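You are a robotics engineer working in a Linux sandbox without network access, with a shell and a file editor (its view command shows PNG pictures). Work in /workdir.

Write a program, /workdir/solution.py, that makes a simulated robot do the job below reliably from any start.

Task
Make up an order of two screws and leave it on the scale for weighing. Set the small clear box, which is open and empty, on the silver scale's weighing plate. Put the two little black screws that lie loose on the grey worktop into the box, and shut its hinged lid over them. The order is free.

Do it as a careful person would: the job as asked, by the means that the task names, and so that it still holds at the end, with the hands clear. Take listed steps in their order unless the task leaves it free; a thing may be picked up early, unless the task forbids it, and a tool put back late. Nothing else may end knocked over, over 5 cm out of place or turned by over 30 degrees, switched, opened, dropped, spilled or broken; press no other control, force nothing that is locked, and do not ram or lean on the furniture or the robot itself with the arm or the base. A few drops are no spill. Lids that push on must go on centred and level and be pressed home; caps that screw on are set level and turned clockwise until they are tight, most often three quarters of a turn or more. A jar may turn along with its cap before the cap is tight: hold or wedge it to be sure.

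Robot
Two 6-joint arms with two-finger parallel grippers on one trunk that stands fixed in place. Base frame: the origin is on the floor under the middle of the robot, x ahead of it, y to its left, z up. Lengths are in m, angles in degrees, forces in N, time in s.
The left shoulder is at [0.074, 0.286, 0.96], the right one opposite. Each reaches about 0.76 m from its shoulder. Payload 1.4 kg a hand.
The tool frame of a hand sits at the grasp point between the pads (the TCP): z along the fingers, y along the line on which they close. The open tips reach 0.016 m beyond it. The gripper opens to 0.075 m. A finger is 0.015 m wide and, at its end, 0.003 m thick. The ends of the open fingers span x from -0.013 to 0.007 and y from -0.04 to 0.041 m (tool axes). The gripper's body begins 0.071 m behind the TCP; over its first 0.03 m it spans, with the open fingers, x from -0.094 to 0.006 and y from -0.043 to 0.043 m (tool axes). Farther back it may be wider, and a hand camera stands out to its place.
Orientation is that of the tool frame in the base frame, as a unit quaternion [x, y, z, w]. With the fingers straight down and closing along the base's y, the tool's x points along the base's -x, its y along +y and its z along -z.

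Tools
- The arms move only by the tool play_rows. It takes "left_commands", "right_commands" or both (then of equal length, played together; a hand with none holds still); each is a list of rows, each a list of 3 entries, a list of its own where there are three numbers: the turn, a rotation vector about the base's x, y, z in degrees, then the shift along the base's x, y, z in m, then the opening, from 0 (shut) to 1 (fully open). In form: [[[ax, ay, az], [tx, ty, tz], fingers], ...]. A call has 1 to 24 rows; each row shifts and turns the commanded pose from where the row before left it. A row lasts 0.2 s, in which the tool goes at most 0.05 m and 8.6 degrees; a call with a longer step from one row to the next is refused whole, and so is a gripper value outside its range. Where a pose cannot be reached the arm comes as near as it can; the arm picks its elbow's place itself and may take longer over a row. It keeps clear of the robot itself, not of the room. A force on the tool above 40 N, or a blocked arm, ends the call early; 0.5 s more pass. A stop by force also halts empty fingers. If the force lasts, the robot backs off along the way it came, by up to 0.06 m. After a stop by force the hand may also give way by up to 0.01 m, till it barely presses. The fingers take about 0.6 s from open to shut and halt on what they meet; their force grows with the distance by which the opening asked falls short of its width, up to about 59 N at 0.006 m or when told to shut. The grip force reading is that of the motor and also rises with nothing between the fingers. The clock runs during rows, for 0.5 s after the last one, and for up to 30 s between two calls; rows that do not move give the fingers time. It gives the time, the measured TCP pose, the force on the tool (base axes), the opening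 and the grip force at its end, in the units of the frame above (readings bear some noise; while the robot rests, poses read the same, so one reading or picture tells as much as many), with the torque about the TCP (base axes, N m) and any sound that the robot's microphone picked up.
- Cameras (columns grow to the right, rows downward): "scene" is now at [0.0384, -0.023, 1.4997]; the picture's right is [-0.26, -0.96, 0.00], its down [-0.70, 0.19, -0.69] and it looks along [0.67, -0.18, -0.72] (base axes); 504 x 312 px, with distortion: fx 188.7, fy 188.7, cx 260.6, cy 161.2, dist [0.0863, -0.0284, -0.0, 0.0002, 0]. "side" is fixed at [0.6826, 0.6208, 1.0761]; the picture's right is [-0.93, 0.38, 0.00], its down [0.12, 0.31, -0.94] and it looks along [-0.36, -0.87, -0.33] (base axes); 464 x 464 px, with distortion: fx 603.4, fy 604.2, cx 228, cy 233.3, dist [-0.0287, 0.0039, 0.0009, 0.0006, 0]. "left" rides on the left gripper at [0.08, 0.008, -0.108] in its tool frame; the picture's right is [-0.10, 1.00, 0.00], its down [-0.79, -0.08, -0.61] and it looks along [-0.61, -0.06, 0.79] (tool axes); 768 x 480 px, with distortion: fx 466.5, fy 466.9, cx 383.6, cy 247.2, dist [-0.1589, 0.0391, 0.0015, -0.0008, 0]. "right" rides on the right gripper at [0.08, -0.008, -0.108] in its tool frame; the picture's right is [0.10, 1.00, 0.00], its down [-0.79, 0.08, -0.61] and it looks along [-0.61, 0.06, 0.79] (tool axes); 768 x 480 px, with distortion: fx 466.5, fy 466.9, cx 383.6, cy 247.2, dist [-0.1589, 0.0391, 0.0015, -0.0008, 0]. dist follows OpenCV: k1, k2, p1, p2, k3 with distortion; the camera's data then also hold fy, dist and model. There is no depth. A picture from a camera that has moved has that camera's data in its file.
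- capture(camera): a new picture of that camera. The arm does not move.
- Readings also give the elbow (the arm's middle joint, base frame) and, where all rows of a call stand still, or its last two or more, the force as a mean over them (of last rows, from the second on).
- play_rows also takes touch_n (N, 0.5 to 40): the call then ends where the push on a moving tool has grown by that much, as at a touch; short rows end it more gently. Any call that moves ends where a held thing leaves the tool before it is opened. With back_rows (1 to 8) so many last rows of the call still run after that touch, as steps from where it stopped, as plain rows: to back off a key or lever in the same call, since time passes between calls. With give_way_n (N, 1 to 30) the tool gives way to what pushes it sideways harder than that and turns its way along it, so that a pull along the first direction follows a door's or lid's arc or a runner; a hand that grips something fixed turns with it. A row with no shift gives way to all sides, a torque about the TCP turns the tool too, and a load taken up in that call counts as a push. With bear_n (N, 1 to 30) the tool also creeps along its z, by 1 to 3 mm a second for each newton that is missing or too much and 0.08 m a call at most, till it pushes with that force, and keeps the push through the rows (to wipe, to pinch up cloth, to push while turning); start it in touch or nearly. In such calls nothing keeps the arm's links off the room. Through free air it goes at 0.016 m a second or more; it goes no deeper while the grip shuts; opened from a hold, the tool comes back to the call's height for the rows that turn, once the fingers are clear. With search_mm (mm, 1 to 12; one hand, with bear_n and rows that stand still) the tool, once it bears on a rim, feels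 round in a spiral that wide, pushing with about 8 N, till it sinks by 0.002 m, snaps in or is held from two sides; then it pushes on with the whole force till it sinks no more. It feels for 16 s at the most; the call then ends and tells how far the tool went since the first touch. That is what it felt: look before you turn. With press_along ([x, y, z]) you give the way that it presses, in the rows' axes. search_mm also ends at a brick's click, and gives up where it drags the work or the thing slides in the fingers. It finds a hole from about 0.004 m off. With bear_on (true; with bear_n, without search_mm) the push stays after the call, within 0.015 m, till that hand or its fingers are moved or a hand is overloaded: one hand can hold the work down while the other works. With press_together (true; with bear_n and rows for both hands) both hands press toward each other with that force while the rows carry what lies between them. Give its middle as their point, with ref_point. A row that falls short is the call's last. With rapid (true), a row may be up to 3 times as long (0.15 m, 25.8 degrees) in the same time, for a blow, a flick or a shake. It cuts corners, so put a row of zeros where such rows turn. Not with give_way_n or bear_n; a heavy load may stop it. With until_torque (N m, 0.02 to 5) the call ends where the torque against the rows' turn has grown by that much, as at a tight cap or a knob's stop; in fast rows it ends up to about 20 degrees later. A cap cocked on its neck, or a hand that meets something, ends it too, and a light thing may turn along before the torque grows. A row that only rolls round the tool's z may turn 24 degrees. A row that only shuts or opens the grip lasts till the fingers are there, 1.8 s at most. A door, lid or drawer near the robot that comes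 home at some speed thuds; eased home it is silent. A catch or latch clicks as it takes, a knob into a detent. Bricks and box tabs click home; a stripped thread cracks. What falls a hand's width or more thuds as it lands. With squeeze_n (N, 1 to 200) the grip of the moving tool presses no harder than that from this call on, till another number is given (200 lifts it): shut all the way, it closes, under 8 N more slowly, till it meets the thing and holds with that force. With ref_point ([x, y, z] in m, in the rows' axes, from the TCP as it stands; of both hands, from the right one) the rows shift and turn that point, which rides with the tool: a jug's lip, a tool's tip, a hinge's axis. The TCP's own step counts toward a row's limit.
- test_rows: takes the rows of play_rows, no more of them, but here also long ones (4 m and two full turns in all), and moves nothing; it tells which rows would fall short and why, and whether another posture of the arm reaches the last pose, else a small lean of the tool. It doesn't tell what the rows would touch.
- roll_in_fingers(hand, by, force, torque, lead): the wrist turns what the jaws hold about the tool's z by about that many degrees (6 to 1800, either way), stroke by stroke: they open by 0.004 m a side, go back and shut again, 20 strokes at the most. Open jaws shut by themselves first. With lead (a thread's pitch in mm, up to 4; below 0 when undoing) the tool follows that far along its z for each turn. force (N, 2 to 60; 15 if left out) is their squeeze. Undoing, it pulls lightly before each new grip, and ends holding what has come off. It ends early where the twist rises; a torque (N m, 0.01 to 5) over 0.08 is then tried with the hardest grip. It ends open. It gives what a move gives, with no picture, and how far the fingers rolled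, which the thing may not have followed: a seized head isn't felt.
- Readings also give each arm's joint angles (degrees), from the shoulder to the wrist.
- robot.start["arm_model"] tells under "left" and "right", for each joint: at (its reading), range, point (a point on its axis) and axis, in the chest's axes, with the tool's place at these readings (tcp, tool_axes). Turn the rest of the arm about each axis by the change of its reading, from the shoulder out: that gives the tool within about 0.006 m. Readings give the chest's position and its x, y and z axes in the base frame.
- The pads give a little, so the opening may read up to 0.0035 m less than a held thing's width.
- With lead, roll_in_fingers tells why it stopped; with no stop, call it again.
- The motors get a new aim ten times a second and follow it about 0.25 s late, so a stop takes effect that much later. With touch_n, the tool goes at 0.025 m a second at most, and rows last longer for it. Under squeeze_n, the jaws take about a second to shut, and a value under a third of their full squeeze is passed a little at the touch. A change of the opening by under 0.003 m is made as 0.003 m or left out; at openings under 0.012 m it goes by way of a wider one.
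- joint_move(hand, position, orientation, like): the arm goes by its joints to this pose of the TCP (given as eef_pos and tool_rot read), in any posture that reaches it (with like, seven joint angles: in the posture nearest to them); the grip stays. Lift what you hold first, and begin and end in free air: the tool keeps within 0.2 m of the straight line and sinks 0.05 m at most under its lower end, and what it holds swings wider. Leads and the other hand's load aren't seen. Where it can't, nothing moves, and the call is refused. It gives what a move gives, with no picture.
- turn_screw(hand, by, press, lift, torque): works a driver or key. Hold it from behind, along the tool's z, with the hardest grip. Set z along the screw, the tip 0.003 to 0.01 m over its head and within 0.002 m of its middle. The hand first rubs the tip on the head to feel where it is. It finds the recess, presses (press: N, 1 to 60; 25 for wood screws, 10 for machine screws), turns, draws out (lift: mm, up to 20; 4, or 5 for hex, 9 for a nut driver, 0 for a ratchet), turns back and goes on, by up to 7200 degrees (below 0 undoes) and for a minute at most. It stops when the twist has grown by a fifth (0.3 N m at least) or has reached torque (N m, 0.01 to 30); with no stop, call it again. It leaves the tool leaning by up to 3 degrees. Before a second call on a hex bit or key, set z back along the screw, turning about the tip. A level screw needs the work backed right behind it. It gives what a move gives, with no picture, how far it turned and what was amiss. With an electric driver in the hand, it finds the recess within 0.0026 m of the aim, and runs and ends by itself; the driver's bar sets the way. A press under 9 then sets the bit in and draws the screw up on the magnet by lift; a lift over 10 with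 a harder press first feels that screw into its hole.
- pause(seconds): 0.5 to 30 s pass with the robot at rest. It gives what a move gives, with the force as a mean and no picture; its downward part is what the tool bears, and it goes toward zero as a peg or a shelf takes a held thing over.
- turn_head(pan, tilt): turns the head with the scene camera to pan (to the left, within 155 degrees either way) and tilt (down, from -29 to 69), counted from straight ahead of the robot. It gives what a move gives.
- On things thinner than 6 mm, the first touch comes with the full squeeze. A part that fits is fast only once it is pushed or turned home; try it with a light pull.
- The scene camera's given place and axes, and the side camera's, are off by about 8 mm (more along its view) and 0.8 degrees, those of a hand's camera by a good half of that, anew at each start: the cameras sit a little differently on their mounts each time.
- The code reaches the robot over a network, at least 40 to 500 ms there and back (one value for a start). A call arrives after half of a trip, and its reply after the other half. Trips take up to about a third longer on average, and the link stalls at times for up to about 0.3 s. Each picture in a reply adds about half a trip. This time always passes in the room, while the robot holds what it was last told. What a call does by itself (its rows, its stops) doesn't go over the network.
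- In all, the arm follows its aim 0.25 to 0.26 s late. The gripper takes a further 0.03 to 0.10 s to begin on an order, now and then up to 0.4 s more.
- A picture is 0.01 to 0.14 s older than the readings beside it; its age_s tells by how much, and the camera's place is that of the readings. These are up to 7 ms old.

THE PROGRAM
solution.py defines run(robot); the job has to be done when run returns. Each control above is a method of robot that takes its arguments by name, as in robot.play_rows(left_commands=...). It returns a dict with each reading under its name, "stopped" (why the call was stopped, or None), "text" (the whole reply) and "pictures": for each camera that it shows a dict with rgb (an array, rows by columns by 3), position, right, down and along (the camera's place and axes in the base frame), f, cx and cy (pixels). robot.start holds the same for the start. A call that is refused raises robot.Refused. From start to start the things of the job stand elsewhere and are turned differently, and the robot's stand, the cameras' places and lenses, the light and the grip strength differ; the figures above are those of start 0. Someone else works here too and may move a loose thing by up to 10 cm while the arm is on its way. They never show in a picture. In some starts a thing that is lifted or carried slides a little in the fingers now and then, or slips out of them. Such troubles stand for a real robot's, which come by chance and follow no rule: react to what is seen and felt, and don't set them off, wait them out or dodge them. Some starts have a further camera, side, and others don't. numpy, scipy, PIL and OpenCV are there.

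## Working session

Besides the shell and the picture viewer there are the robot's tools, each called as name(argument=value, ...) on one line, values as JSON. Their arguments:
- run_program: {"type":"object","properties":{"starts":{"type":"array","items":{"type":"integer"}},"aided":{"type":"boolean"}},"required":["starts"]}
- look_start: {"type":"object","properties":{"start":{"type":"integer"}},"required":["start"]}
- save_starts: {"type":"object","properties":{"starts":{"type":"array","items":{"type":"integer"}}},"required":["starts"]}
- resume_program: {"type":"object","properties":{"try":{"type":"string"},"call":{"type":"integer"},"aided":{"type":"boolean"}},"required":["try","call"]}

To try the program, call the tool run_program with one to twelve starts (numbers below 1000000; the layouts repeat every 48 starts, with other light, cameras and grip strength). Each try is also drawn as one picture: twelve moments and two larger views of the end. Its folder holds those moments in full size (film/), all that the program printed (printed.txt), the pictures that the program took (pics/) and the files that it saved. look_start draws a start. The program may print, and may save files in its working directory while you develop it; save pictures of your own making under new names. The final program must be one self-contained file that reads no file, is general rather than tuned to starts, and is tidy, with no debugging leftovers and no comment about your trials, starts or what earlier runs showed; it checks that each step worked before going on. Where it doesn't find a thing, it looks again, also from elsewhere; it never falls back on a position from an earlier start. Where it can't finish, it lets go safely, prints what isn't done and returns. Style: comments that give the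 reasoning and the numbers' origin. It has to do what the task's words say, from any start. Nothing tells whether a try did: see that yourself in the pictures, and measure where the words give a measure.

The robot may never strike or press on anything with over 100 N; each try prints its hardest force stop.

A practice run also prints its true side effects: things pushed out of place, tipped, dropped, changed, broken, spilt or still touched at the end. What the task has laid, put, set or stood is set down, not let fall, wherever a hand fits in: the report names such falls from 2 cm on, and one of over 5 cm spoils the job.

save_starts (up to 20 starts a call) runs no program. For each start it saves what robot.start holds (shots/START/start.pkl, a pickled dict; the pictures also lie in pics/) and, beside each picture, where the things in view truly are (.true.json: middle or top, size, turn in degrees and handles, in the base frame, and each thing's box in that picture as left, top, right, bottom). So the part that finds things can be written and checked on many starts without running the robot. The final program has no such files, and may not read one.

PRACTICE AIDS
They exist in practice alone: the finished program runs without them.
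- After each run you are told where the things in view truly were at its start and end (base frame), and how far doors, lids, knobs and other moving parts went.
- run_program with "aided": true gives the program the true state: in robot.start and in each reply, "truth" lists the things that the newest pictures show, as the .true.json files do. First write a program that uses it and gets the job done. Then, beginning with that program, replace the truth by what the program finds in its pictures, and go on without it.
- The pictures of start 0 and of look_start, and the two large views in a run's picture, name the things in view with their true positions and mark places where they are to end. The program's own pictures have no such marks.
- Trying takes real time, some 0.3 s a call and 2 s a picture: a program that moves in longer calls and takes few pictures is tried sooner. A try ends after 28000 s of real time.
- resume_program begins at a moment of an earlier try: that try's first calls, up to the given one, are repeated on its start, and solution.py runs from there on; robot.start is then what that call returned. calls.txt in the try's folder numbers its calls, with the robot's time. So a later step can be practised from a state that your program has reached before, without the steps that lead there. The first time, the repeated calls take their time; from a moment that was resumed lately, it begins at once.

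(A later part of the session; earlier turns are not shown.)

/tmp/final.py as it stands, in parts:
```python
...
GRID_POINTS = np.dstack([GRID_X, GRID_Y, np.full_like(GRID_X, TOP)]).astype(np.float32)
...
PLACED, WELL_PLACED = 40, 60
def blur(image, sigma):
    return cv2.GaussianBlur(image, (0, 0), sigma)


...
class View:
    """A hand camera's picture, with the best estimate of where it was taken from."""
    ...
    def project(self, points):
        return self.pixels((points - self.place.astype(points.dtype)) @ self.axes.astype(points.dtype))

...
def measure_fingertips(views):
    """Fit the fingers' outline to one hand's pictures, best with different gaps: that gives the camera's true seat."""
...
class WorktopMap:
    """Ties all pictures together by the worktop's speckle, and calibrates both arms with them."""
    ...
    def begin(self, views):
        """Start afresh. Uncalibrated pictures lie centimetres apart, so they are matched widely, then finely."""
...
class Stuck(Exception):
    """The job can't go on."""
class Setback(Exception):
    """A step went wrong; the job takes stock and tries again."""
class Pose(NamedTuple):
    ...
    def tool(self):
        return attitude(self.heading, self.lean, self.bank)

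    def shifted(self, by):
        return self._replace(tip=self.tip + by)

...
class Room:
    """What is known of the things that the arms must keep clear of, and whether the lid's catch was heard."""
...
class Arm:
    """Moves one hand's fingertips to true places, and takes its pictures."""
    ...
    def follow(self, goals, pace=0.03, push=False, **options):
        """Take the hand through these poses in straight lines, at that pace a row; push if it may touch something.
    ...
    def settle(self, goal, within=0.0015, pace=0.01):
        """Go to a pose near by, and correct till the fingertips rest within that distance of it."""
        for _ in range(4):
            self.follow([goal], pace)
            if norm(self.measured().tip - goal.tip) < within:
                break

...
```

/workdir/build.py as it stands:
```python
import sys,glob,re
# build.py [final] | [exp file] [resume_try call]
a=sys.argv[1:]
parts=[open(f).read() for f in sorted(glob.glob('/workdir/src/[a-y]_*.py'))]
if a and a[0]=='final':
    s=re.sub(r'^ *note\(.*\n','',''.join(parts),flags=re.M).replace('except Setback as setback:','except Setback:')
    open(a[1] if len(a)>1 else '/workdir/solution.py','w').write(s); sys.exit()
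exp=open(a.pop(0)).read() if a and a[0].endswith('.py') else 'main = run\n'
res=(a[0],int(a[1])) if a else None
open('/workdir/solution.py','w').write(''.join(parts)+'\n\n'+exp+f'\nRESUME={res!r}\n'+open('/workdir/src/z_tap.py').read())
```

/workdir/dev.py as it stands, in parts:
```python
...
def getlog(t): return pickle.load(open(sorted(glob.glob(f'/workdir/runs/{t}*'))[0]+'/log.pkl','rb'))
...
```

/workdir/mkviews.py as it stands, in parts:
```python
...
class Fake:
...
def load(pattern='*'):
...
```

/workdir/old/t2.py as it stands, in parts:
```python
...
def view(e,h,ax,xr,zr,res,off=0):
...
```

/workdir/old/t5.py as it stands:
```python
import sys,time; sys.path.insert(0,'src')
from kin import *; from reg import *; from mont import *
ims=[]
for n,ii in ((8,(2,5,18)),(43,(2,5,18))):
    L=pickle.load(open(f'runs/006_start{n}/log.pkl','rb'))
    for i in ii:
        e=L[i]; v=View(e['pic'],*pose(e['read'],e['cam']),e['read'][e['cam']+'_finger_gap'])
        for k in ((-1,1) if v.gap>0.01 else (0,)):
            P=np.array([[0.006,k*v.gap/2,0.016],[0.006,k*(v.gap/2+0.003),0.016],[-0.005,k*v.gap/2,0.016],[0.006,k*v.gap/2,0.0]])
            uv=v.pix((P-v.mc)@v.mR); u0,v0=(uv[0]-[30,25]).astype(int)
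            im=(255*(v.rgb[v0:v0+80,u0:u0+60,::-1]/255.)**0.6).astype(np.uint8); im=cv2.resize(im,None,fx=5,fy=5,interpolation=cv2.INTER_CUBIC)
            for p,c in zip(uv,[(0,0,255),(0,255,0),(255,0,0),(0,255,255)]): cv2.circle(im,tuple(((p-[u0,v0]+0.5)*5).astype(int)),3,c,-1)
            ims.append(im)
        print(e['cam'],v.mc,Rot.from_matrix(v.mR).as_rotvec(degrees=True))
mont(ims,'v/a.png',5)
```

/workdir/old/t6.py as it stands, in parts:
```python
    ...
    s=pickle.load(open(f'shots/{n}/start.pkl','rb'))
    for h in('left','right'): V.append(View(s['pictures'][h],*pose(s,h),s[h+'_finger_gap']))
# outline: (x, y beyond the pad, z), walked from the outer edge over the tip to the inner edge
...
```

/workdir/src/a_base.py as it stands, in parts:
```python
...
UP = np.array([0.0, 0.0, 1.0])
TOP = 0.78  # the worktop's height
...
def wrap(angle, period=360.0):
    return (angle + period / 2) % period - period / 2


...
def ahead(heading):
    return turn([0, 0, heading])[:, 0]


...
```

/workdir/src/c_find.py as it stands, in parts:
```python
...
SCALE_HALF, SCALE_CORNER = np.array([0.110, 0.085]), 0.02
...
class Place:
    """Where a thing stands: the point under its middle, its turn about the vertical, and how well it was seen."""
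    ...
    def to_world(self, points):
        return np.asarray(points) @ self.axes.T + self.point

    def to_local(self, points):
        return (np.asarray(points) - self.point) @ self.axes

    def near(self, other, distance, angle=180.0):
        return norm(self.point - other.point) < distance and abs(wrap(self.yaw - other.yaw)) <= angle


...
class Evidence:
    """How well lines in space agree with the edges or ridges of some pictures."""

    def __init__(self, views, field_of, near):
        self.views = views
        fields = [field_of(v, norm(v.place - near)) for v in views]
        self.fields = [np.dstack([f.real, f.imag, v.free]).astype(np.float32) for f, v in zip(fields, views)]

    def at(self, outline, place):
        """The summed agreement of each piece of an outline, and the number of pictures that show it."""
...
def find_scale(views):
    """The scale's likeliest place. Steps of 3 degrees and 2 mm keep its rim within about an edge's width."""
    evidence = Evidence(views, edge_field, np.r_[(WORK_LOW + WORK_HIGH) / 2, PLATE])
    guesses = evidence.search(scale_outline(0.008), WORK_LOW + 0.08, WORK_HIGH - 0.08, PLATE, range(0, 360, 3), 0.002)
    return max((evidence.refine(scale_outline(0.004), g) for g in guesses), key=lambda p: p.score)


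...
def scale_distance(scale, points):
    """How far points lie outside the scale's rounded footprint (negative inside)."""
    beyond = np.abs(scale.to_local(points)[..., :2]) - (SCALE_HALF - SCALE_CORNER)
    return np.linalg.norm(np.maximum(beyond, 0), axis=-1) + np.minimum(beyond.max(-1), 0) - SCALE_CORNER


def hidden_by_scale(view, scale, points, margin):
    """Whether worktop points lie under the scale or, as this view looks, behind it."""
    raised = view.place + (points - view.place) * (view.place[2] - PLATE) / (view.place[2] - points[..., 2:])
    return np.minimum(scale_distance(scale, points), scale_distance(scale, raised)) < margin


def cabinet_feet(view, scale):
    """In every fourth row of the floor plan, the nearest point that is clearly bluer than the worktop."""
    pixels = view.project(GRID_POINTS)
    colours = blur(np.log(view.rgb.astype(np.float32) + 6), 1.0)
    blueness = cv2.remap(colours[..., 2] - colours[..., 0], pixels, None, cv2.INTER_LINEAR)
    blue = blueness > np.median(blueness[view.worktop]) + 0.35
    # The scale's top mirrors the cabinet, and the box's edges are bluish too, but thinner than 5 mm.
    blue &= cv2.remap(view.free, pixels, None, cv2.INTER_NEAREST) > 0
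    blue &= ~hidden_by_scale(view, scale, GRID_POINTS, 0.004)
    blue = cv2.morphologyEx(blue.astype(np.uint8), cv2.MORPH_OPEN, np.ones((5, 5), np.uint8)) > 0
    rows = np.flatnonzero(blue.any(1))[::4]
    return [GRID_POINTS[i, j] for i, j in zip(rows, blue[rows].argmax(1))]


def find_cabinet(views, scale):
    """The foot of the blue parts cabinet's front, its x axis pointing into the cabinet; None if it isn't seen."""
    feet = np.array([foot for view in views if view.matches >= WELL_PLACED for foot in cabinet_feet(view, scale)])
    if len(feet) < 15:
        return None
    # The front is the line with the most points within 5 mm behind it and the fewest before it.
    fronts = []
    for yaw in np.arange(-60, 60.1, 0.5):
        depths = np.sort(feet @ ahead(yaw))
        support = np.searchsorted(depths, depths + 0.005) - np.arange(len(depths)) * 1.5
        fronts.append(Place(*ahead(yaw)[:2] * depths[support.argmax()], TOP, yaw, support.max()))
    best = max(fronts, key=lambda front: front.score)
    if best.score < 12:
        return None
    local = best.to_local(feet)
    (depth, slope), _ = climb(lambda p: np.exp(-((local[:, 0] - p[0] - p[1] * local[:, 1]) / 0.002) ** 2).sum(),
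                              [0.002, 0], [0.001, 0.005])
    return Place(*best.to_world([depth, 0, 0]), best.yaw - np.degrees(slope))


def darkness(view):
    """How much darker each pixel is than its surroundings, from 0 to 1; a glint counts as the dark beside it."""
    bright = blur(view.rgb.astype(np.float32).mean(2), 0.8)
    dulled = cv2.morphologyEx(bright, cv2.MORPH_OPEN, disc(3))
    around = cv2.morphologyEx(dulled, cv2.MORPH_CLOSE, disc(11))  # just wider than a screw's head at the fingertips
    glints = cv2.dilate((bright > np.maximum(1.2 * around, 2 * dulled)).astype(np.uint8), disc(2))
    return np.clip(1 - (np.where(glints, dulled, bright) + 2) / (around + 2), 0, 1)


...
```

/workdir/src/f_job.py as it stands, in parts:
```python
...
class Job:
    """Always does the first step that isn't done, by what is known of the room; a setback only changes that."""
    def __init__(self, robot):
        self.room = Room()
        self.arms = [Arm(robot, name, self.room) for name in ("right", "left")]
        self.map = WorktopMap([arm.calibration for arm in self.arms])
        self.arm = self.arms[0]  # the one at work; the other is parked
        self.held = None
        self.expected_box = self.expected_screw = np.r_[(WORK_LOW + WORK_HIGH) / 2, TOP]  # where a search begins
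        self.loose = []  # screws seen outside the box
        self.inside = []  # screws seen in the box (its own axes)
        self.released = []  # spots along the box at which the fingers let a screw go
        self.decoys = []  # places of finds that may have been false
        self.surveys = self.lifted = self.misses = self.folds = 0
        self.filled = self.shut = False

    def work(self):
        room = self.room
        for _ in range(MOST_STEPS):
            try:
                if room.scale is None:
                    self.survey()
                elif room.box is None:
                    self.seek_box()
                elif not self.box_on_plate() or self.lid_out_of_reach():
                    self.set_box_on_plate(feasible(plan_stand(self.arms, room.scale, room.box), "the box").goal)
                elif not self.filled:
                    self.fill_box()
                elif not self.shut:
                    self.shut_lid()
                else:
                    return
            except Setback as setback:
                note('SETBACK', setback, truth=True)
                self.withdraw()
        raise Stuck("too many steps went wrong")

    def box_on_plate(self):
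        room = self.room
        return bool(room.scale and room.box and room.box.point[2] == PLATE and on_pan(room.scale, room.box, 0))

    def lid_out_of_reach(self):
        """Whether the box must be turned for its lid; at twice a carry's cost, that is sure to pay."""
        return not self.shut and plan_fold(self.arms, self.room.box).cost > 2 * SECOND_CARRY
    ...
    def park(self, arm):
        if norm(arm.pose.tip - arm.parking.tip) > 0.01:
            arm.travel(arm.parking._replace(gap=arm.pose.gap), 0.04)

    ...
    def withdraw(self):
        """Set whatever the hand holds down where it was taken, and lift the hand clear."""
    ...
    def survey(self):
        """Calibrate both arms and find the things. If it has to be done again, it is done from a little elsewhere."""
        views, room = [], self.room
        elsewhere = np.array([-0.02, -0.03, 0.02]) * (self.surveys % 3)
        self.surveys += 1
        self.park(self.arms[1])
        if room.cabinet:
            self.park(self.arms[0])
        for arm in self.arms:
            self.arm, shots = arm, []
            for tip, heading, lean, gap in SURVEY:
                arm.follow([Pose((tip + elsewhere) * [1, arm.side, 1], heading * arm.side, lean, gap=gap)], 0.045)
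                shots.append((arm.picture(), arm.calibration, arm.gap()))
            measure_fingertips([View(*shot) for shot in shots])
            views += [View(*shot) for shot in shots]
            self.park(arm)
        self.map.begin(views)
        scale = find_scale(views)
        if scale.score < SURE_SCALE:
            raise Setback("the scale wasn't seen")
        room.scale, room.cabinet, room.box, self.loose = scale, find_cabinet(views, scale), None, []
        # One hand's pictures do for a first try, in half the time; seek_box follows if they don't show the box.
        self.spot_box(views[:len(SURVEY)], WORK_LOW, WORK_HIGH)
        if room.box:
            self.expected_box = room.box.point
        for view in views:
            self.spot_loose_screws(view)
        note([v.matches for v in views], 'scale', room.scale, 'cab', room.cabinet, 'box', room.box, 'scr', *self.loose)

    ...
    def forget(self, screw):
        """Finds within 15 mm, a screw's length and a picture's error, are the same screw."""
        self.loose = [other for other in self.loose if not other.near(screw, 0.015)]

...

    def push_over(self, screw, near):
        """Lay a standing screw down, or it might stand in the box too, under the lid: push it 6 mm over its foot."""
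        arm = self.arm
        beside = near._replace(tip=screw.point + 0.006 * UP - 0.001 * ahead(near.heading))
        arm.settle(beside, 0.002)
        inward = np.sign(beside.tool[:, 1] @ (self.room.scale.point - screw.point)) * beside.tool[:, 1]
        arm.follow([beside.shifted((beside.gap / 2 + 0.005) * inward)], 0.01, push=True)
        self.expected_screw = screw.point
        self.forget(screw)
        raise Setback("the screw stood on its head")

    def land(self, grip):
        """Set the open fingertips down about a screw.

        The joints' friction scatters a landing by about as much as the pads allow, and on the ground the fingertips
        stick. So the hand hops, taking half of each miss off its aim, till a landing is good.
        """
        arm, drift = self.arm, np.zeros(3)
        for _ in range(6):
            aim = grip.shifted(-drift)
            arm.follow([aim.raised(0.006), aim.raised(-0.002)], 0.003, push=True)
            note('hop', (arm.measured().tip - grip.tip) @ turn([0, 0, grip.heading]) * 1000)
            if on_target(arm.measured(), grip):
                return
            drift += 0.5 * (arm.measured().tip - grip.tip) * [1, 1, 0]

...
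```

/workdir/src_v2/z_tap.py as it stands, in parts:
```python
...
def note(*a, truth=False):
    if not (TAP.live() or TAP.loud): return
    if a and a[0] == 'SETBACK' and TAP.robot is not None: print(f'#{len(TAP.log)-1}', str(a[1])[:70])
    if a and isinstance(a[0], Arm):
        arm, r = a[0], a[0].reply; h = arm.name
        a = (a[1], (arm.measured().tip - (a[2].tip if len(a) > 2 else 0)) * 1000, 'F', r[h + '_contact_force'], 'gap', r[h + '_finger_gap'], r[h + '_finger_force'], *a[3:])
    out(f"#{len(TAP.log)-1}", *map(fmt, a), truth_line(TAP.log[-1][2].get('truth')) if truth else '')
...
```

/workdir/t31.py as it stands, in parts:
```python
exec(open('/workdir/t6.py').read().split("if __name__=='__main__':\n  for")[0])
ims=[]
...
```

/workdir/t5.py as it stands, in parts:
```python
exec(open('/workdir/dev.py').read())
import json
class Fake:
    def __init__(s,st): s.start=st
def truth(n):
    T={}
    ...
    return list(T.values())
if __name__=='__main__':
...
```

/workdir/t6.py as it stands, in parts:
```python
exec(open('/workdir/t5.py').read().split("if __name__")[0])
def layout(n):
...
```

View /workdir/v/a.png

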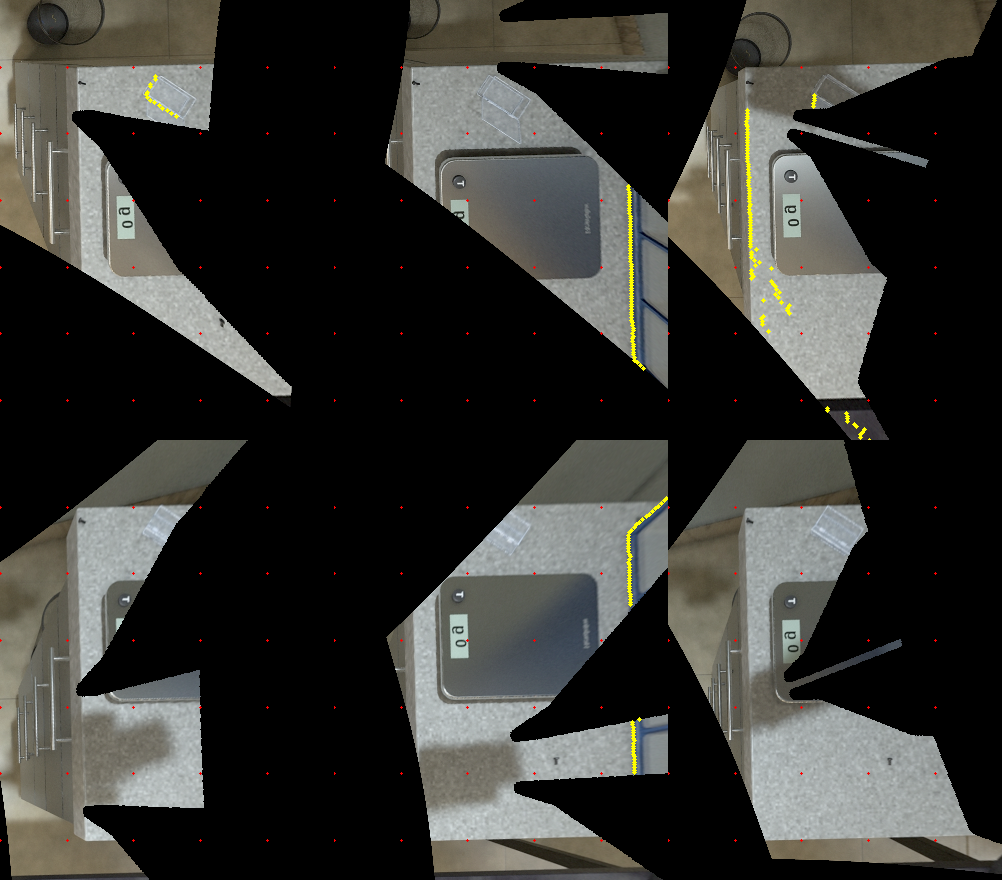

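```bash
cd /workdir; ls runs/*/log.pkl | wc -l; ls runs/053_start889890/pics/*left.png | sed 's/.*pics.//;s/_left.png//' | tr '\n' ' '; python3 - <<'EOF'
import cv2,glob,numpy as np
f=sorted(glob.glob('/workdir/runs/053_start889890/pics/*left.png'))[4:]
f=f[:18]
ims=[]
for x in f:
    im=cv2.imread(x); im=(255*(im/255.)**0.75).astype(np.uint8)[60:330,230:540]; im=cv2.resize(im,None,fx=0.8,fy=0.8,interpolation=cv2.INTER_AREA)
    cv2.putText(im,x[-12:-9],(4,16),0,0.55,(0,255,255),1); ims.append(im)
cv2.imwrite('/workdir/v/a.png',np.vstack([np.hstack(ims[k:k+6]) for k in (0,6,12)]))
EOF
```

```text
128
000 012 014 017 043 047 052 063 066 071 082 092 095 103 106 115 118 126 128 136 139 147 149 157 159 167 170 177 180 188 190 198 200 208 210 218 220 228 230 240 242 250 253 260 262 270 272 280 282 291 294 304 306 315 317 325 327 335 337 347 349 
```

View /workdir/v/a.png

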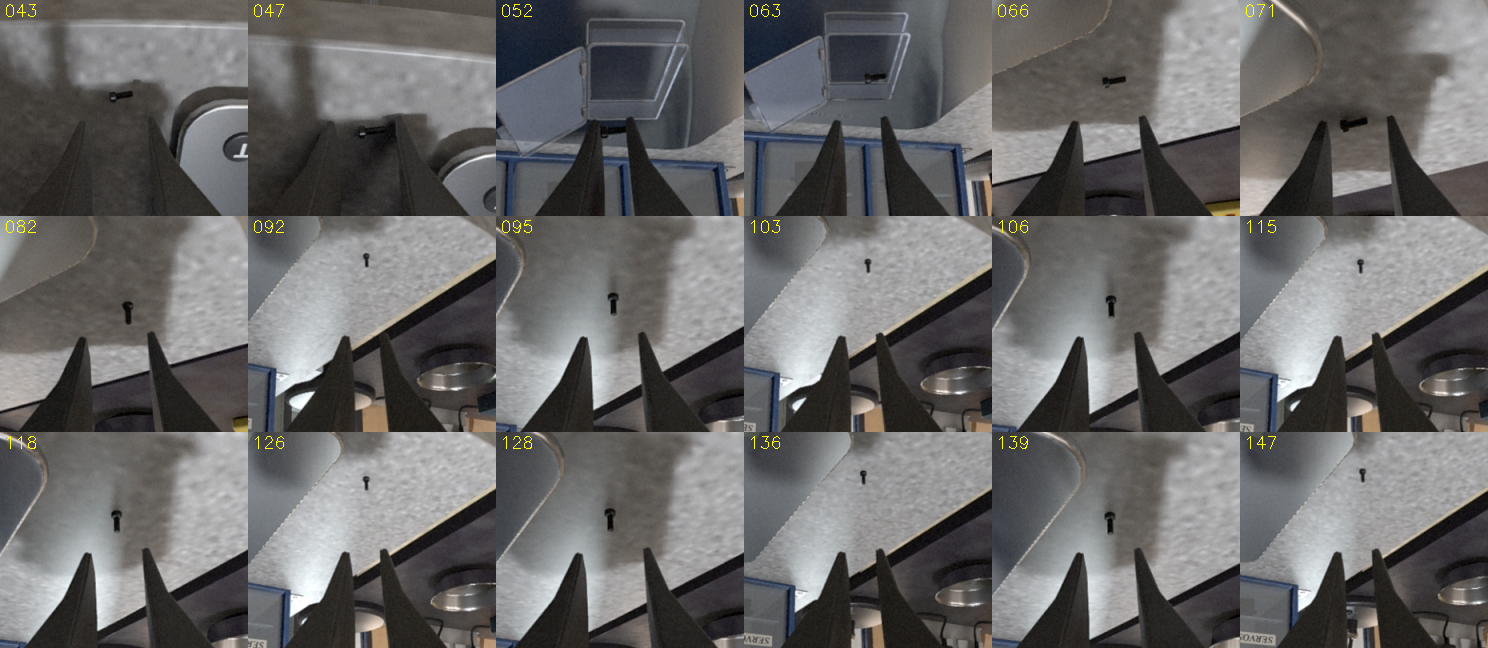

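```bash
cd /workdir; rm -rf src_v3; cp -r src src_v3; python3 - <<'EOF'
p='src/c_find.py'; s=open(p).read()
old=s[s.index('def cabinet_feet('):s.index('    best = max(fronts')]
new='''def cabinet_feet(view, scale):
    """In every fourth row of the floor plan, the nearest point that is clearly bluer than the worktop."""
    pixels = view.project(GRID_POINTS)
    colours = blur(np.log(view.rgb.astype(np.float32) + 6), 1.0)
    blueness = cv2.remap(colours[..., 2] - colours[..., 0], pixels, None, cv2.INTER_LINEAR)
    # The scale's top is left out, as it mirrors the cabinet.
    shown = cv2.remap(view.free, pixels, None, cv2.INTER_NEAREST) > 0
    shown &= ~hidden_by_scale(view, scale, GRID_POINTS, 0.004)
    # Speckle close to the scale is surely worktop. Shadows have another tint, so its bluer part sets the standard.
    worktop = blueness[shown & view.worktop & (scale_distance(scale, GRID_POINTS) < 0.04)]
    if len(worktop) < 1000:
        return []
    blue = shown & (blueness > np.percentile(worktop, 80) + 0.3)
    # The box's edges are bluish too, but thinner than 5 mm.
    blue = cv2.morphologyEx(blue.astype(np.uint8), cv2.MORPH_OPEN, np.ones((5, 5), np.uint8)) > 0
    rows = np.flatnonzero(blue.any(1))[::4]
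    return [GRID_POINTS[i, j] for i, j in zip(rows, blue[rows].argmax(1))]


def find_cabinet(views, scale):
    """The foot of the blue parts cabinet's front, its x axis pointing into the cabinet; None if it isn't seen."""
    feet = np.array([foot for view in views if view.matches >= WELL_PLACED for foot in cabinet_feet(view, scale)])
    if len(feet) < 15:
        return None
    # The front is the line behind the scale with the most points within 5 mm behind it and the fewest before it.
    fronts = []
    for yaw in np.arange(-60, 60.1, 0.5):
        nearest = scale.point @ ahead(yaw) + SCALE_HALF.min()
        depths = np.sort([nearest] + [depth for depth in feet @ ahead(yaw) if depth > nearest])
        support = np.searchsorted(depths, depths + 0.005) - np.arange(len(depths)) * 1.5
        fronts.append(Place(*ahead(yaw)[:2] * depths[support.argmax()], TOP, yaw, support.max()))
'''
s=s.replace(old,new)
s=s.replace("return Place(*best.to_world([depth, 0, 0]), best.yaw - np.degrees(slope))","return Place(*best.to_world([depth, 0, 0]), best.yaw - np.degrees(slope), best.score)")
open(p,'w').write(s)
EOF
cat > t45.py <<'EOF'
import sys; sys.argv=sys.argv[:1]+sys.argv[1:]
exec(open('/workdir/t6.py').read().split("if __name__")[0])
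old={}; src=open('/workdir/src_v3/c_find.py').read(); G=dict(globals())
exec(src[src.index('def cabinet_feet('):src.index('def darkness(')].replace("np.degrees(slope))","np.degrees(slope), best.score)"),G)
tries={}
for f in sorted(glob.glob('/workdir/runs/*/log.pkl')):
    d=f.split('/')[-2]
    if int(d[:3])>=25: tries[int(d.split('start')[1])]=d
for n,d in sorted(tries.items())[int(sys.argv[1])::2]:
    try:
        L=getlog(d); caps=[r for k,kw,r in L if k=='capture' and kw['camera']!='side'][:6]
        room=Room(); arms={h:Arm(Fake(L[0][2]),h,room) for h in('right','left')}; V=[]
        for h,arm in arms.items():
            shots=[(r['pictures'][h],arm.calibration,r[h+'_finger_gap']) for r in caps if h in r['pictures']]
            measure_fingertips([View(*s) for s in shots]); V+=[View(*s) for s in shots]
        WorktopMap([a.calibration for a in arms.values()]).begin(V); sc=find_scale(V)
    except Exception as e: print(n,'skip',repr(e)[:40]); continue
    ts,_,_,tc=layout(n%48); want=-tc.to_local(ts.point)[0]
    f=lambda c:f"{(-c.to_local(sc.point)[0]-want)*1000:+.0f}mm {wrap(c.yaw-sc.yaw):+.1f} n{c.score:.0f}" if c else 'None'
    print(n,f(G['find_cabinet'](V,sc)),'|',f(find_cabinet(V,sc)),flush=True)
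EOF
export OMP_NUM_THREADS=1; (timeout 560 python3 t45.py 0 > /tmp/c0.txt 2>&1 & timeout 560 python3 t45.py 1 > /tmp/c1.txt 2>&1; wait); cat /tmp/c0.txt /tmp/c1.txt | sort -n | paste - - | column -t -s$'\t'
```

```text
bash: column: command not found
```

```bash
cat /tmp/c0.txt /tmp/c1.txt | sort -n | paste - - 
```

```text
                                             ^	                                             ^
    exec(open('/workdir/t5.py').read().split("	    exec(open('/workdir/t5.py').read().split("
    exec(open('/workdir/t6.py').read().split("if __name__")[0])	    exec(open('/workdir/t6.py').read().split("if __name__")[0])
    ~~~~^^^^^^^^^^^^^^^^^^^^^^^^^^^^^^^^^^^^^^^^^^^^^^^^^^^^^^^	    ~~~~^^^^^^^^^^^^^^^^^^^^^^^^^^^^^^^^^^^^^^^^^^^^^^^^^^^^^^^
  File "/workdir/t45.py", line 2, in <module>	  File "/workdir/t45.py", line 2, in <module>
  File "<string>", line 1	  File "<string>", line 1
SyntaxError: unterminated string literal (detected at line 1)	SyntaxError: unterminated string literal (detected at line 1)
Traceback (most recent call last):	Traceback (most recent call last):
```

```bash
cd /workdir; sed -i "2s/.*/exec(open('\/workdir\/t6.py').read().rsplit('if __name__',1)[0])/" t45.py; export OMP_NUM_THREADS=1; (timeout 560 python3 t45.py 0 > /tmp/c0.txt 2>&1 & timeout 560 python3 t45.py 1 > /tmp/c1.txt 2>&1; wait); cat /tmp/c0.txt /tmp/c1.txt | sort -n | cut -c1-70| paste - - | head -50
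```

```text
3 skip KeyError('right_finger_gap')	28 skip KeyError('right_finger_gap')
29 skip KeyError('right_finger_gap')	30 skip KeyError('right_finger_gap')
31 skip KeyError('right_finger_gap')	32 skip KeyError('right_finger_gap')
33 skip KeyError('right_finger_gap')	34 skip KeyError('left')
35 skip KeyError('right_finger_gap')	36 skip KeyError('right_finger_gap')
37 skip KeyError('right_finger_gap')	38 skip KeyError('right_finger_gap')
39 skip KeyError('right_finger_gap')	40 skip KeyError('right_finger_gap')
43 skip KeyError('right_finger_gap')	44 skip KeyError('right_finger_gap')
46 skip KeyError('right_finger_gap')	47 skip KeyError('right_finger_gap')
49 skip KeyError('right_finger_gap')	50 skip KeyError('right_finger_gap')
52 skip KeyError('right_finger_gap')	53 skip KeyError('right_finger_gap')
54 skip KeyError('right_finger_gap')	55 skip KeyError('right_finger_gap')
58 skip KeyError('right_finger_gap')	59 skip KeyError('right_finger_gap')
61 skip KeyError('right_finger_gap')	62 skip KeyError('right_finger_gap')
63 skip KeyError('right_finger_gap')	64 skip KeyError('right_finger_gap')
65 skip KeyError('right_finger_gap')	66 skip KeyError('right_finger_gap')
67 skip KeyError('right_finger_gap')	68 skip KeyError('right_finger_gap')
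70 skip KeyError('right_finger_gap')	71 skip KeyError('right_finger_gap')
72 skip KeyError('right_finger_gap')	73 skip KeyError('right_finger_gap')
74 skip KeyError('right_finger_gap')	75 skip KeyError('right_finger_gap')
79 skip KeyError('right_finger_gap')	89 skip KeyError('right_finger_gap')
93 skip KeyError('right_finger_gap')	103 skip KeyError('right_finger_gap')
127 skip KeyError('right_finger_gap')	137 skip KeyError('right_finger_gap')
141 skip KeyError('right_finger_gap')	162 skip KeyError('right_finger_gap')
185 skip KeyError('right_finger_gap')	186 skip KeyError('right_finger_gap')
189 skip KeyError('right_finger_gap')	237 skip KeyError('right_finger_gap')
285 skip KeyError('right_finger_gap')	333 skip KeyError('right_finger_gap')
884290 skip KeyError('right_finger_gap')	889890 skip KeyError('right_finger_gap')
```

```bash
cd /workdir; python3 - <<'EOF'
s=open('t45.py').read()
s=s.replace("caps=[r for k,kw,r in L if k=='capture' and kw['camera']!='side'][:6]","caps=[(L[i][2],L[i-1][2]) for i in range(len(L)) if L[i][0]=='capture' and L[i][1]['camera']!='side'][:6]")
s=s.replace("r[h+'_finger_gap']) for r in caps","q[h+'_finger_gap']) for r,q in caps")
open('t45.py','w').write(s)
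EOF
export OMP_NUM_THREADS=1; (timeout 560 python3 t45.py 0 > /tmp/c0.txt 2>&1 & timeout 560 python3 t45.py 1 > /tmp/c1.txt 2>&1; wait); cat /tmp/c0.txt /tmp/c1.txt | sort -n | cut -c1-70| paste - - | head -50
```

```text
3 -1mm -0.3 n138 | -1mm -0.3 n142	28 +49mm -0.2 n137 | +49mm -0.2 n134
29 +51mm +0.7 n109 | +51mm +0.6 n108	30 +49mm +0.1 n158 | +49mm +0.1 n162
31 -1mm +0.2 n75 | -2mm +0.2 n74	32 -1mm -0.2 n192 | -1mm -0.2 n190
33 -1mm -0.4 n137 | -1mm -0.5 n136	34 skip KeyError('left')
35 +101mm -0.5 n131 | +100mm -0.6 n130	36 -0mm -0.2 n125 | -0mm -0.2 n124
37 +50mm +0.0 n127 | +49mm -0.0 n126	38 -2mm +0.3 n177 | -2mm +0.3 n176
39 -1mm +0.5 n148 | -1mm +0.5 n148	40 +0mm +0.7 n180 | -0mm +0.6 n180
43 -1mm -0.2 n195 | -1mm -0.2 n194	44 -0mm +0.1 n44 | -1mm -0.2 n58
46 +2mm -0.1 n105 | +2mm -0.1 n106	47 -1mm -0.5 n168 | -2mm -0.5 n176
49 +51mm +0.6 n122 | +50mm +0.5 n126	50 -1mm -0.4 n166 | -1mm -0.5 n164
52 -1mm -0.4 n180 | -1mm -0.4 n180	53 +1mm +0.1 n158 | +0mm +0.1 n156
54 -1mm +0.2 n165 | -1mm +0.1 n164	55 +0mm -0.4 n133 | -0mm -0.4 n134
58 +2mm -0.7 n184 | +1mm -0.7 n182	59 +102mm +0.4 n132 | +102mm +0.3 n132
61 -0mm -0.4 n135 | -1mm -0.3 n136	62 +1mm -0.2 n98 | +1mm -0.2 n102
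63 -1mm +0.3 n115 | -1mm +0.3 n116	64 -1mm -0.0 n247 | -1mm -0.0 n248
65 -1mm +0.1 n75 | -2mm +0.1 n76	66 +0mm -0.8 n73 | -0mm -0.8 n72
67 -0mm -0.0 n137 | -1mm -0.1 n136	68 +48mm +0.6 n120 | +48mm +0.6 n120
70 +0mm -0.3 n144 | +0mm -0.4 n144	71 -1mm +0.1 n158 | -1mm +0.1 n160
72 +0mm -0.2 n206 | -0mm -0.2 n206	73 -1mm +0.2 n232 | -1mm +0.2 n234
74 +50mm +0.2 n136 | +49mm +0.2 n134	75 -1mm -0.2 n58 | -2mm -0.3 n58
79 -2mm +0.8 n73 | -2mm +0.8 n72	89 -0mm -0.8 n150 | -0mm -0.8 n150
93 -0mm +0.2 n94 | -1mm +0.3 n96	103 -0mm -0.1 n142 | -0mm -0.1 n140
127 -2mm +1.0 n85 | -2mm +1.0 n84	137 -1mm +0.5 n100 | -1mm +0.4 n99
141 -2mm +0.3 n88 | -2mm +0.4 n88	162 +1mm -0.8 n46 | +0mm -0.9 n56
185 -1mm -0.8 n105 | -1mm -0.8 n106	186 -1mm -0.3 n147 | -2mm -0.4 n148
189 -0mm +0.9 n87 | -1mm +0.9 n86	237 -2mm +0.2 n87 | -2mm +0.4 n86
285 -1mm +1.1 n95 | -2mm +1.2 n96	333 -1mm +0.3 n90 | -1mm +0.2 n90
884290 -323mm +0.5 n59 | -1mm +0.8 n114	889890 +0mm -1.0 n56 | -0mm -0.8 n70
```

```bash
cd /workdir; python3 - <<'EOF'
p='src/f_job.py'; s=open(p).read()
old=s[s.index('    def push_over('):s.index('    def land(')]
new='''    def push_over(self, screw, near):
        """Lay a standing screw down with one finger's pad, or it might stand in the box too, under the lid.

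        Pushed 8 mm up, it tips over its head's rim at any friction above 0.35. Later pushes are lower, in case it only
        seems to stand. They go toward the scale, away from the worktop's edges, if the other finger has the 45 mm.
        """
        arm, scale = self.arm, self.room.scale
        height = (0.008, 0.006, 0.003)[self.pushes % 3]
        self.pushes += 1
        beside = near._replace(tip=screw.point + height * UP - 0.001 * ahead(near.heading))
        way = np.sign(beside.tool[:, 1] @ (scale.point - screw.point)) * beside.tool[:, 1]
        if screw.point[2] == TOP and scale_distance(scale, screw.point + 0.045 * way) < 0:
            way = -way
        arm.settle(beside, 0.002)
        arm.follow([beside.shifted((beside.gap / 2 + 0.005) * way)], 0.01, push=True)
        self.expected_screw = screw.point
        self.forget(screw)
        raise Setback("the screw stood on its head")

'''
s=s.replace(old,new)
s=s.replace("self.surveys = self.lifted = self.misses = self.folds = 0","self.surveys = self.lifted = self.misses = self.pushes = self.folds = 0")
s=s.replace('''                self.withdraw()
        raise Stuck("too many''','''                self.withdraw()
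            except Stuck:
                # What seems impossible may rest on a wrong find, so everything is surveyed once more before giving up.
                if self.surveys > 1:
                    raise
                note('SETBACK', 'stuck', truth=True)
                self.withdraw()
                room.scale = None
        raise Stuck("too many''')
s=s.replace("        if room.cabinet:\n            self.park(self.arms[0])","        if self.surveys > 1:\n            self.park(self.arms[0])")
open(p,'w').write(s)
EOF
cat > exp/fresh.py <<'EOF'
def main(tap):
    start=pickle.load(open('/workdir/runs/054_start889890/log.pkl','rb'))[0][2]
    tap.play_rows(left_commands=[[[0,0,0],[-0.02,0,0.02],1.0]]*5)
    for h in ('right','left'): r=tap.joint_move(hand=h,position=start[h+'_eef_pos'],orientation=start[h+'_tool_rot'])
    tap.start=start
    job=Job(tap)
    for a in job.arms: a.reply=r
    job.lifted=1; job.released=[0.0]; job.surveys=1
    try: job.work()
    except Stuck as e: print('stuck',e)
    for a in job.arms: job.park(a)
EOF
python3 build.py exp/fresh.py; sed -n 84,100p runs/053_start889890/calls.txt | tr '\n' ';'
```

```text
84 150.4 s capture;85 152.7 s play_rows;86 153.7 s play_rows;87 154.8 s play_rows;88 157.1 s play_rows;89 159.4 s pause;90 162.2 s play_rows;91 164.4 s pause;92 164.7 s capture;93 167.8 s play_rows;94 168.1 s capture;95 170.2 s play_rows;96 171.4 s play_rows;97 173.4 s play_rows;98 175.6 s pause;99 178.5 s play_rows;100 180.8 s pause;
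```

resume_program(try="053_start889890", call=92, aided=true)

```text
start 889890: the program ran to its end; ended at 277 s after 66 calls; force stops 0; side effects: none; picture: runs/055_start889890/film.png
truly, at the start (base frame, m): clear screw box middle [0.536, -0.184, 0.785], turned 41.0 degrees; kitchen scale pan top [0.617, 0.082, 0.798], turned -135.0 degrees; motor screw middle [0.451, 0.088, 0.783], turned 51.0 degrees; screw box top [0.536, -0.184, 0.784], turned 41.0 degrees; motor screw middle [0.644, 0.242, 0.783], turned 110.0 degrees; screw box lid middle [0.515, -0.159, 0.8], turned to 150.0 degrees (shut 0.0, open 150.0); kitchen scale tare button middle [0.504, 0.117, 0.799], slid to -0.0 (shut 0.0, open 0.002); kitchen scale middle [0.604, 0.095, 0.789], turned -135.0 degrees; top drawer middle [0.616, 0.035, 0.668], slid to 0.0 (shut 0.0, open 0.365)
truly, at the end (base frame, m): clear screw box middle [0.604, 0.075, 0.803], turned 148.0 degrees; kitchen scale pan top [0.617, 0.082, 0.798], turned -135.0 degrees; motor screw middle [0.62, 0.074, 0.805], turned 63.0 degrees; screw box top [0.604, 0.075, 0.802], turned 148.0 degrees; motor screw middle [0.594, 0.085, 0.804], turned -106.0 degrees; screw box lid middle [0.605, 0.076, 0.81], turned to -0.0 degrees (shut 0.0, open 150.0); kitchen scale tare button middle [0.504, 0.117, 0.799], slid to -0.0 (shut 0.0, open 0.002); top right parts cabinet drawer middle [0.657, -0.213, 1.015], slid to 0.0 (shut 0.0, open 0.125); middle right parts cabinet drawer middle [0.657, -0.213, 0.917], slid to 0.0 (shut 0.0, open 0.125); motor screw middle [0.638, -0.194, 0.795], turned -115.0 degrees; kitchen scale middle [0.604, 0.095, 0.789], turned -135.0 degrees; bottom right parts cabinet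 drawer middle [0.657, -0.213, 0.82], slid to 0.0 (shut 0.0, open 0.125); motor screw middle [0.656, -0.211, 0.795], turned -115.0 degrees
truly, parts that move: screw box lid turns from 0 (shut) to 150 (open) degrees: 150 at the start, 0 to 150 on the way, -0 at the end; kitchen scale tare button slides from 0 (shut) to 2 (open) mm: -0 at the start, -0 to -0 on the way, -0 at the end; top drawer slides from 0 (shut) to 365 (open) mm: 0 at the start, 0 to 0 on the way, 0 at the end; top right parts cabinet drawer slides from 0 (shut) to 125 (open) mm: 0 at the start, 0 to 0 on the way, 0 at the end; middle right parts cabinet drawer slides from 0 (shut) to 125 (open) mm: 0 at the start, 0 to 0 on the way, 0 at the end; bottom right parts cabinet drawer slides from 0 (shut) to 125 (open) mm: 0 at the start, 0 to 0 on the way, 0 at the end; top third parts cabinet drawer slides from 0 (shut) to 125 (open) mm: 0 at the start, 0 to 0 on the way, 0 at the end; middle third parts cabinet drawer slides from 0 (shut) to 125 (open) mm: 0 at the start, 0 to 0 on the way, 0 at the end
#23 the screw stood on its head
```

```bash
cd /workdir; grep -v spot_box runs/055_start889890/notes.txt | cut -c1-210 | sed -n 1,16p; rm -rf src_v4; cp -r src src_v4; python3 build.py final; python3 lint.py
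```

```text
#19 [759, 712, 812, 674, 742, 929] scale (0.5926,0.0875,-46.2; 0.60) cab (0.3748,-0.3748,-46.3; 75.50) box (0.6018,0.0821,148.2; 0.83) scr (0.6374,0.2262,0.0; 0.95) 
#19 screw (0.6374,0.2262,0.0; 0.95) <3.2 left [636. 226. 780.] h-7 l28 b0 True> <3.2 left [636. 226. 780.] h-7 l28 b0 True> local [  45.7 -141.2  -18. ] 
#21 look l 87 [0.  0.2 1.5] box [0.613, 0.089, 0.803] y149 t0 | scr [0.628, 0.088, 0.805] y64 | scr [0.647, 0.233, 0.785] y-44 | lid 149.7
#21 seen (0.6375,0.2256,0.0; 0.94) 
#23 SETBACK the screw stood on its head box [0.613, 0.089, 0.803] y149 t0 | scr [0.628, 0.088, 0.805] y64 | scr [0.643, 0.213, 0.782] y-92 | lid 149.7
#28 look l 256 [-0.4 -1.3  0.5] box [0.613, 0.089, 0.803] y149 t0 | scr [0.628, 0.088, 0.805] y64 | scr [0.643, 0.213, 0.782] y-92 | lid 149.7
#28 inside (0.6171,0.0812,60.0; 0.87) 
#28 screw (0.6323,0.2052,-100.0; 0.97) <3.5 left [631. 205. 780.] h-10 l28 b0 True> <3.5 left [631. 205. 780.] h-10 l28 b0 True> local [  39.  -120.7  -18. ] 
#30 look l 137 [-0.8 -0.7  0.5] box [0.613, 0.089, 0.803] y149 t0 | scr [0.628, 0.088, 0.805] y64 | scr [0.643, 0.213, 0.782] y-92 | lid 149.7
#30 seen (0.6323,0.2051,-100.0; 0.93) 
#32 hop [-0.6  1.1 -0. ] 
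#33 look l 108 [-1.  -1.3  1.2] box [0.613, 0.089, 0.803] y149 t0 | scr [0.628, 0.088, 0.805] y64 | scr [0.643, 0.213, 0.782] y-92 | lid 149.7
#33 miss [-0.2  0.2  0.8] 
#34 pinch [630.3 205.8 780.7] F [-3.7, 0.4, 3.0] gap 0.0104 6.9 
#34 shut [0.1 0.2 0.7] F [-3.7, 0.4, 3.0] gap 0.0104 6.9 
#37 look l 195 [-1.3  0.   0.1] box [0.613, 0.089, 0.803] y149 t0 | scr [0.628, 0.088, 0.805] y64 | scr [0.599, 0.097, 0.823] y-104 | lid 149.7
unused ['_', 'run']
undefined []
long [] bad ['print(']
```

```bash
cd /workdir; python3 build.py exp/fresh.py; grep capture runs/053_start889890/calls.txt | sed -n 24,30p | tr '\n' ';'
```

```text
101 181.0 s capture;103 184.2 s capture;110 197.6 s capture;112 201.0 s capture;119 214.1 s capture;121 217.6 s capture;128 231.2 s capture;
```

resume_program(try="053_start889890", call=130, aided=true)

```text
start 889890: the program ran to its end; ended at 419 s after 101 calls; force stops 0; side effects: none; picture: runs/056_start889890/film.png
truly, at the start (base frame, m): clear screw box middle [0.536, -0.184, 0.785], turned 41.0 degrees; kitchen scale pan top [0.617, 0.082, 0.798], turned -135.0 degrees; motor screw middle [0.451, 0.088, 0.783], turned 51.0 degrees; screw box top [0.536, -0.184, 0.784], turned 41.0 degrees; motor screw middle [0.644, 0.242, 0.783], turned 110.0 degrees; screw box lid middle [0.515, -0.159, 0.8], turned to 150.0 degrees (shut 0.0, open 150.0); kitchen scale tare button middle [0.504, 0.117, 0.799], slid to -0.0 (shut 0.0, open 0.002); kitchen scale middle [0.604, 0.095, 0.789], turned -135.0 degrees; top drawer middle [0.616, 0.035, 0.668], slid to 0.0 (shut 0.0, open 0.365)
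truly, at the end (base frame, m): clear screw box middle [0.604, 0.072, 0.803], turned 155.0 degrees; kitchen scale pan top [0.617, 0.082, 0.798], turned -135.0 degrees; motor screw middle [0.621, 0.073, 0.805], turned 69.0 degrees; screw box top [0.604, 0.072, 0.802], turned 155.0 degrees; motor screw middle [0.595, 0.086, 0.805], turned 68.0 degrees; screw box lid middle [0.605, 0.073, 0.81], turned to -0.0 degrees (shut 0.0, open 150.0); kitchen scale tare button middle [0.504, 0.117, 0.799], slid to -0.0 (shut 0.0, open 0.002); top right parts cabinet drawer middle [0.657, -0.213, 1.015], slid to 0.0 (shut 0.0, open 0.125); middle right parts cabinet drawer middle [0.657, -0.213, 0.917], slid to 0.0 (shut 0.0, open 0.125); motor screw middle [0.638, -0.194, 0.795], turned -115.0 degrees; kitchen scale middle [0.604, 0.095, 0.789], turned -135.0 degrees; bottom right parts cabinet drawer middle [0.657, -0.213, 0.82], slid to 0.0 (shut 0.0, open 0.125); motor screw middle [0.656, -0.211, 0.795], turned -115.0 degrees
truly, parts that move: screw box lid turns from 0 (shut) to 150 (open) degrees: 150 at the start, 0 to 150 on the way, -0 at the end; kitchen scale tare button slides from 0 (shut) to 2 (open) mm: -0 at the start, -0 to -0 on the way, -0 at the end; top drawer slides from 0 (shut) to 365 (open) mm: 0 at the start, 0 to 0 on the way, 0 at the end; top right parts cabinet drawer slides from 0 (shut) to 125 (open) mm: 0 at the start, 0 to 0 on the way, 0 at the end; middle right parts cabinet drawer slides from 0 (shut) to 125 (open) mm: 0 at the start, 0 to 0 on the way, 0 at the end; bottom right parts cabinet drawer slides from 0 (shut) to 125 (open) mm: 0 at the start, 0 to 0 on the way, 0 at the end; middle left parts cabinet drawer slides from 0 (shut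) to 125 (open) mm: 0 at the start, 0 to 0 on the way, 0 at the end; bottom left parts cabinet drawer slides from 0 (shut) to 125 (open) mm: 0 at the start, 0 to 0 on the way, 0 at the end
#27 the screw stood on its head
#36 the screw stood on its head
#45 the screw stood on its head
#54 the screw stood on its head
```

```bash
cd /workdir; grep  "SETBACK\|seen\|screw\|scale" runs/056_start889890/notes.txt | sed 's/box \[[^|]*| scr \[0.62[^|]*|//; s/local.*//' | cut -c1-150 | sed -n 1,18p
```

```text
#19 [787, 736, 836, 677, 748, 956] scale (0.5931,0.0854,-47.0; 0.60) cab (0.3658,-0.3854,-46.4; 74.50) box (0.6032,0.0809,148.3; 0.82) scr (0.6374,0.2
#19 screw (0.6374,0.2018,10.0; 0.94) <7.9 left [638. 200. 780.] h-70 l45 b0 True> <7.9 left [638. 200. 780.] h-70 l45 b0 True> 
#22 seen (0.6340,0.2014,0.0; 0.93) 
#27 SETBACK the screw stood on its head  scr [0.643, 0.211, 0.786] y-2 | lid 149.7
#32 screw (0.6342,0.2003,0.0; 0.96) <3.9 left [633. 201. 780.] h-10 l28 b0 True> <3.9 left [633. 201. 780.] h-10 l28 b0 True> 
#34 seen (0.6329,0.2007,0.0; 0.92) 
#36 SETBACK the screw stood on its head  scr [0.642, 0.213, 0.785] y-39 | lid 149.7
#41 screw (0.6347,0.2047,0.0; 0.96) <3.2 left [633. 205. 780.] h-9 l28 b0 True> <3.2 left [633. 205. 780.] h-9 l28 b0 True> 
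#43 seen (0.6342,0.2050,0.0; 0.95) 
#45 SETBACK the screw stood on its head  scr [0.644, 0.223, 0.785] y-37 | lid 149.7
#50 screw (0.6396,0.2132,-10.0; 0.93) <10.2 left [634. 214. 780.] h-10 l28 b0 False> <10.2 left [634. 214. 780.] h-10 l28 b0 False> 
#52 seen (0.6360,0.2141,0.0; 0.93) 
#54 SETBACK the screw stood on its head  scr [0.645, 0.234, 0.783] y75 | lid 149.7
#59 screw (0.6371,0.2254,75.0; 0.95) <3.2 left [636. 226. 780.] h-15 l28 b0 True> <3.2 left [636. 226. 780.] h-15 l28 b0 True> 
#61 seen (0.6370,0.2257,80.0; 0.90) 
```

```bash
cd /workdir; python3 - <<'EOF'
p='src/f_job.py'; s=open(p).read()
old=s[s.index('        Pushed 8 mm up, it tips'):s.index('        arm, scale = self.arm, self.room.scale')]
new='''        Pushed 8 mm up, it tips over its head's rim at any friction above 0.35, and falls once that point has gone 6 mm;
        the pad goes 10. Later pushes are lower, in case it only seems to stand. They go toward the scale, and so away
        from the worktop's edges, if that leaves the other finger the 50 mm that it needs.
        """
'''
s=s.replace(old,new).replace("screw.point + 0.045 * way","screw.point + 0.05 * way").replace("(beside.gap / 2 + 0.005) * way","(beside.gap / 2 + 0.01) * way")
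open(p,'w').write(s)
EOF
python3 build.py exp/fresh.py
```

```text
(no output)
```

resume_program(try="053_start889890", call=130, aided=true)

```text
start 889890: the program ran to its end; ended at 536 s after 166 calls; force stops 0; side effects: none; picture: runs/057_start889890/film.png
truly, at the start (base frame, m): clear screw box middle [0.536, -0.184, 0.785], turned 41.0 degrees; kitchen scale pan top [0.617, 0.082, 0.798], turned -135.0 degrees; motor screw middle [0.451, 0.088, 0.783], turned 51.0 degrees; screw box top [0.536, -0.184, 0.784], turned 41.0 degrees; motor screw middle [0.644, 0.242, 0.783], turned 110.0 degrees; screw box lid middle [0.515, -0.159, 0.8], turned to 150.0 degrees (shut 0.0, open 150.0); kitchen scale tare button middle [0.504, 0.117, 0.799], slid to -0.0 (shut 0.0, open 0.002); kitchen scale middle [0.604, 0.095, 0.789], turned -135.0 degrees; top drawer middle [0.616, 0.035, 0.668], slid to 0.0 (shut 0.0, open 0.365)
truly, at the end (base frame, m): clear screw box middle [0.606, 0.073, 0.803], turned 157.0 degrees; kitchen scale pan top [0.617, 0.082, 0.798], turned -135.0 degrees; motor screw middle [0.622, 0.074, 0.805], turned 71.0 degrees; screw box top [0.606, 0.073, 0.802], turned 157.0 degrees; motor screw middle [0.595, 0.084, 0.805], turned 70.0 degrees; screw box lid middle [0.606, 0.073, 0.81], turned to -0.0 degrees (shut 0.0, open 150.0); kitchen scale tare button middle [0.504, 0.117, 0.799], slid to -0.0 (shut 0.0, open 0.002); top right parts cabinet drawer middle [0.657, -0.213, 1.015], slid to 0.0 (shut 0.0, open 0.125); middle right parts cabinet drawer middle [0.657, -0.213, 0.917], slid to 0.0 (shut 0.0, open 0.125); motor screw middle [0.638, -0.194, 0.795], turned -115.0 degrees; bottom right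 parts cabinet drawer middle [0.657, -0.213, 0.82], slid to 0.0 (shut 0.0, open 0.125); kitchen scale middle [0.604, 0.095, 0.789], turned -135.0 degrees; motor screw middle [0.656, -0.211, 0.795], turned -115.0 degrees
truly, parts that move: screw box lid turns from 0 (shut) to 150 (open) degrees: 150 at the start, 0 to 150 on the way, -0 at the end; kitchen scale tare button slides from 0 (shut) to 2 (open) mm: -0 at the start, -0 to -0 on the way, -0 at the end; top drawer slides from 0 (shut) to 365 (open) mm: 0 at the start, 0 to 0 on the way, 0 at the end; bottom left parts cabinet drawer slides from 0 (shut) to 125 (open) mm: 0 at the start, 0 to 0 on the way, 0 at the end; second drawer slides from 0 (shut) to 365 (open) mm: 0 at the start, 0 to 0 on the way, 0 at the end; bottom second parts cabinet drawer slides from 0 (shut) to 125 (open) mm: 0 at the start, 0 to 0 on the way, 0 at the end; middle left parts cabinet drawer slides from 0 (shut) to 125 (open) mm: 0 at the start, 0 to 0 on the way, 0 at the end; top right parts cabinet drawer slides from 0 (shut) to 125 (open) mm: 0 at the start, 0 to 0 on the way, 0 at the end
#25 the screw stood on its head
#34 the screw stood on its head
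#44 the screw stood on its head
#53 the screw stood on its head
#65 the screw stood on its head
#74 the screw stood on its head
#83 the screw stood on its head
#96 the screw isn't gripped as meant
#104 the screw stood on its head
#113 the screw stood on its head
#123 the screw stood on its head
```

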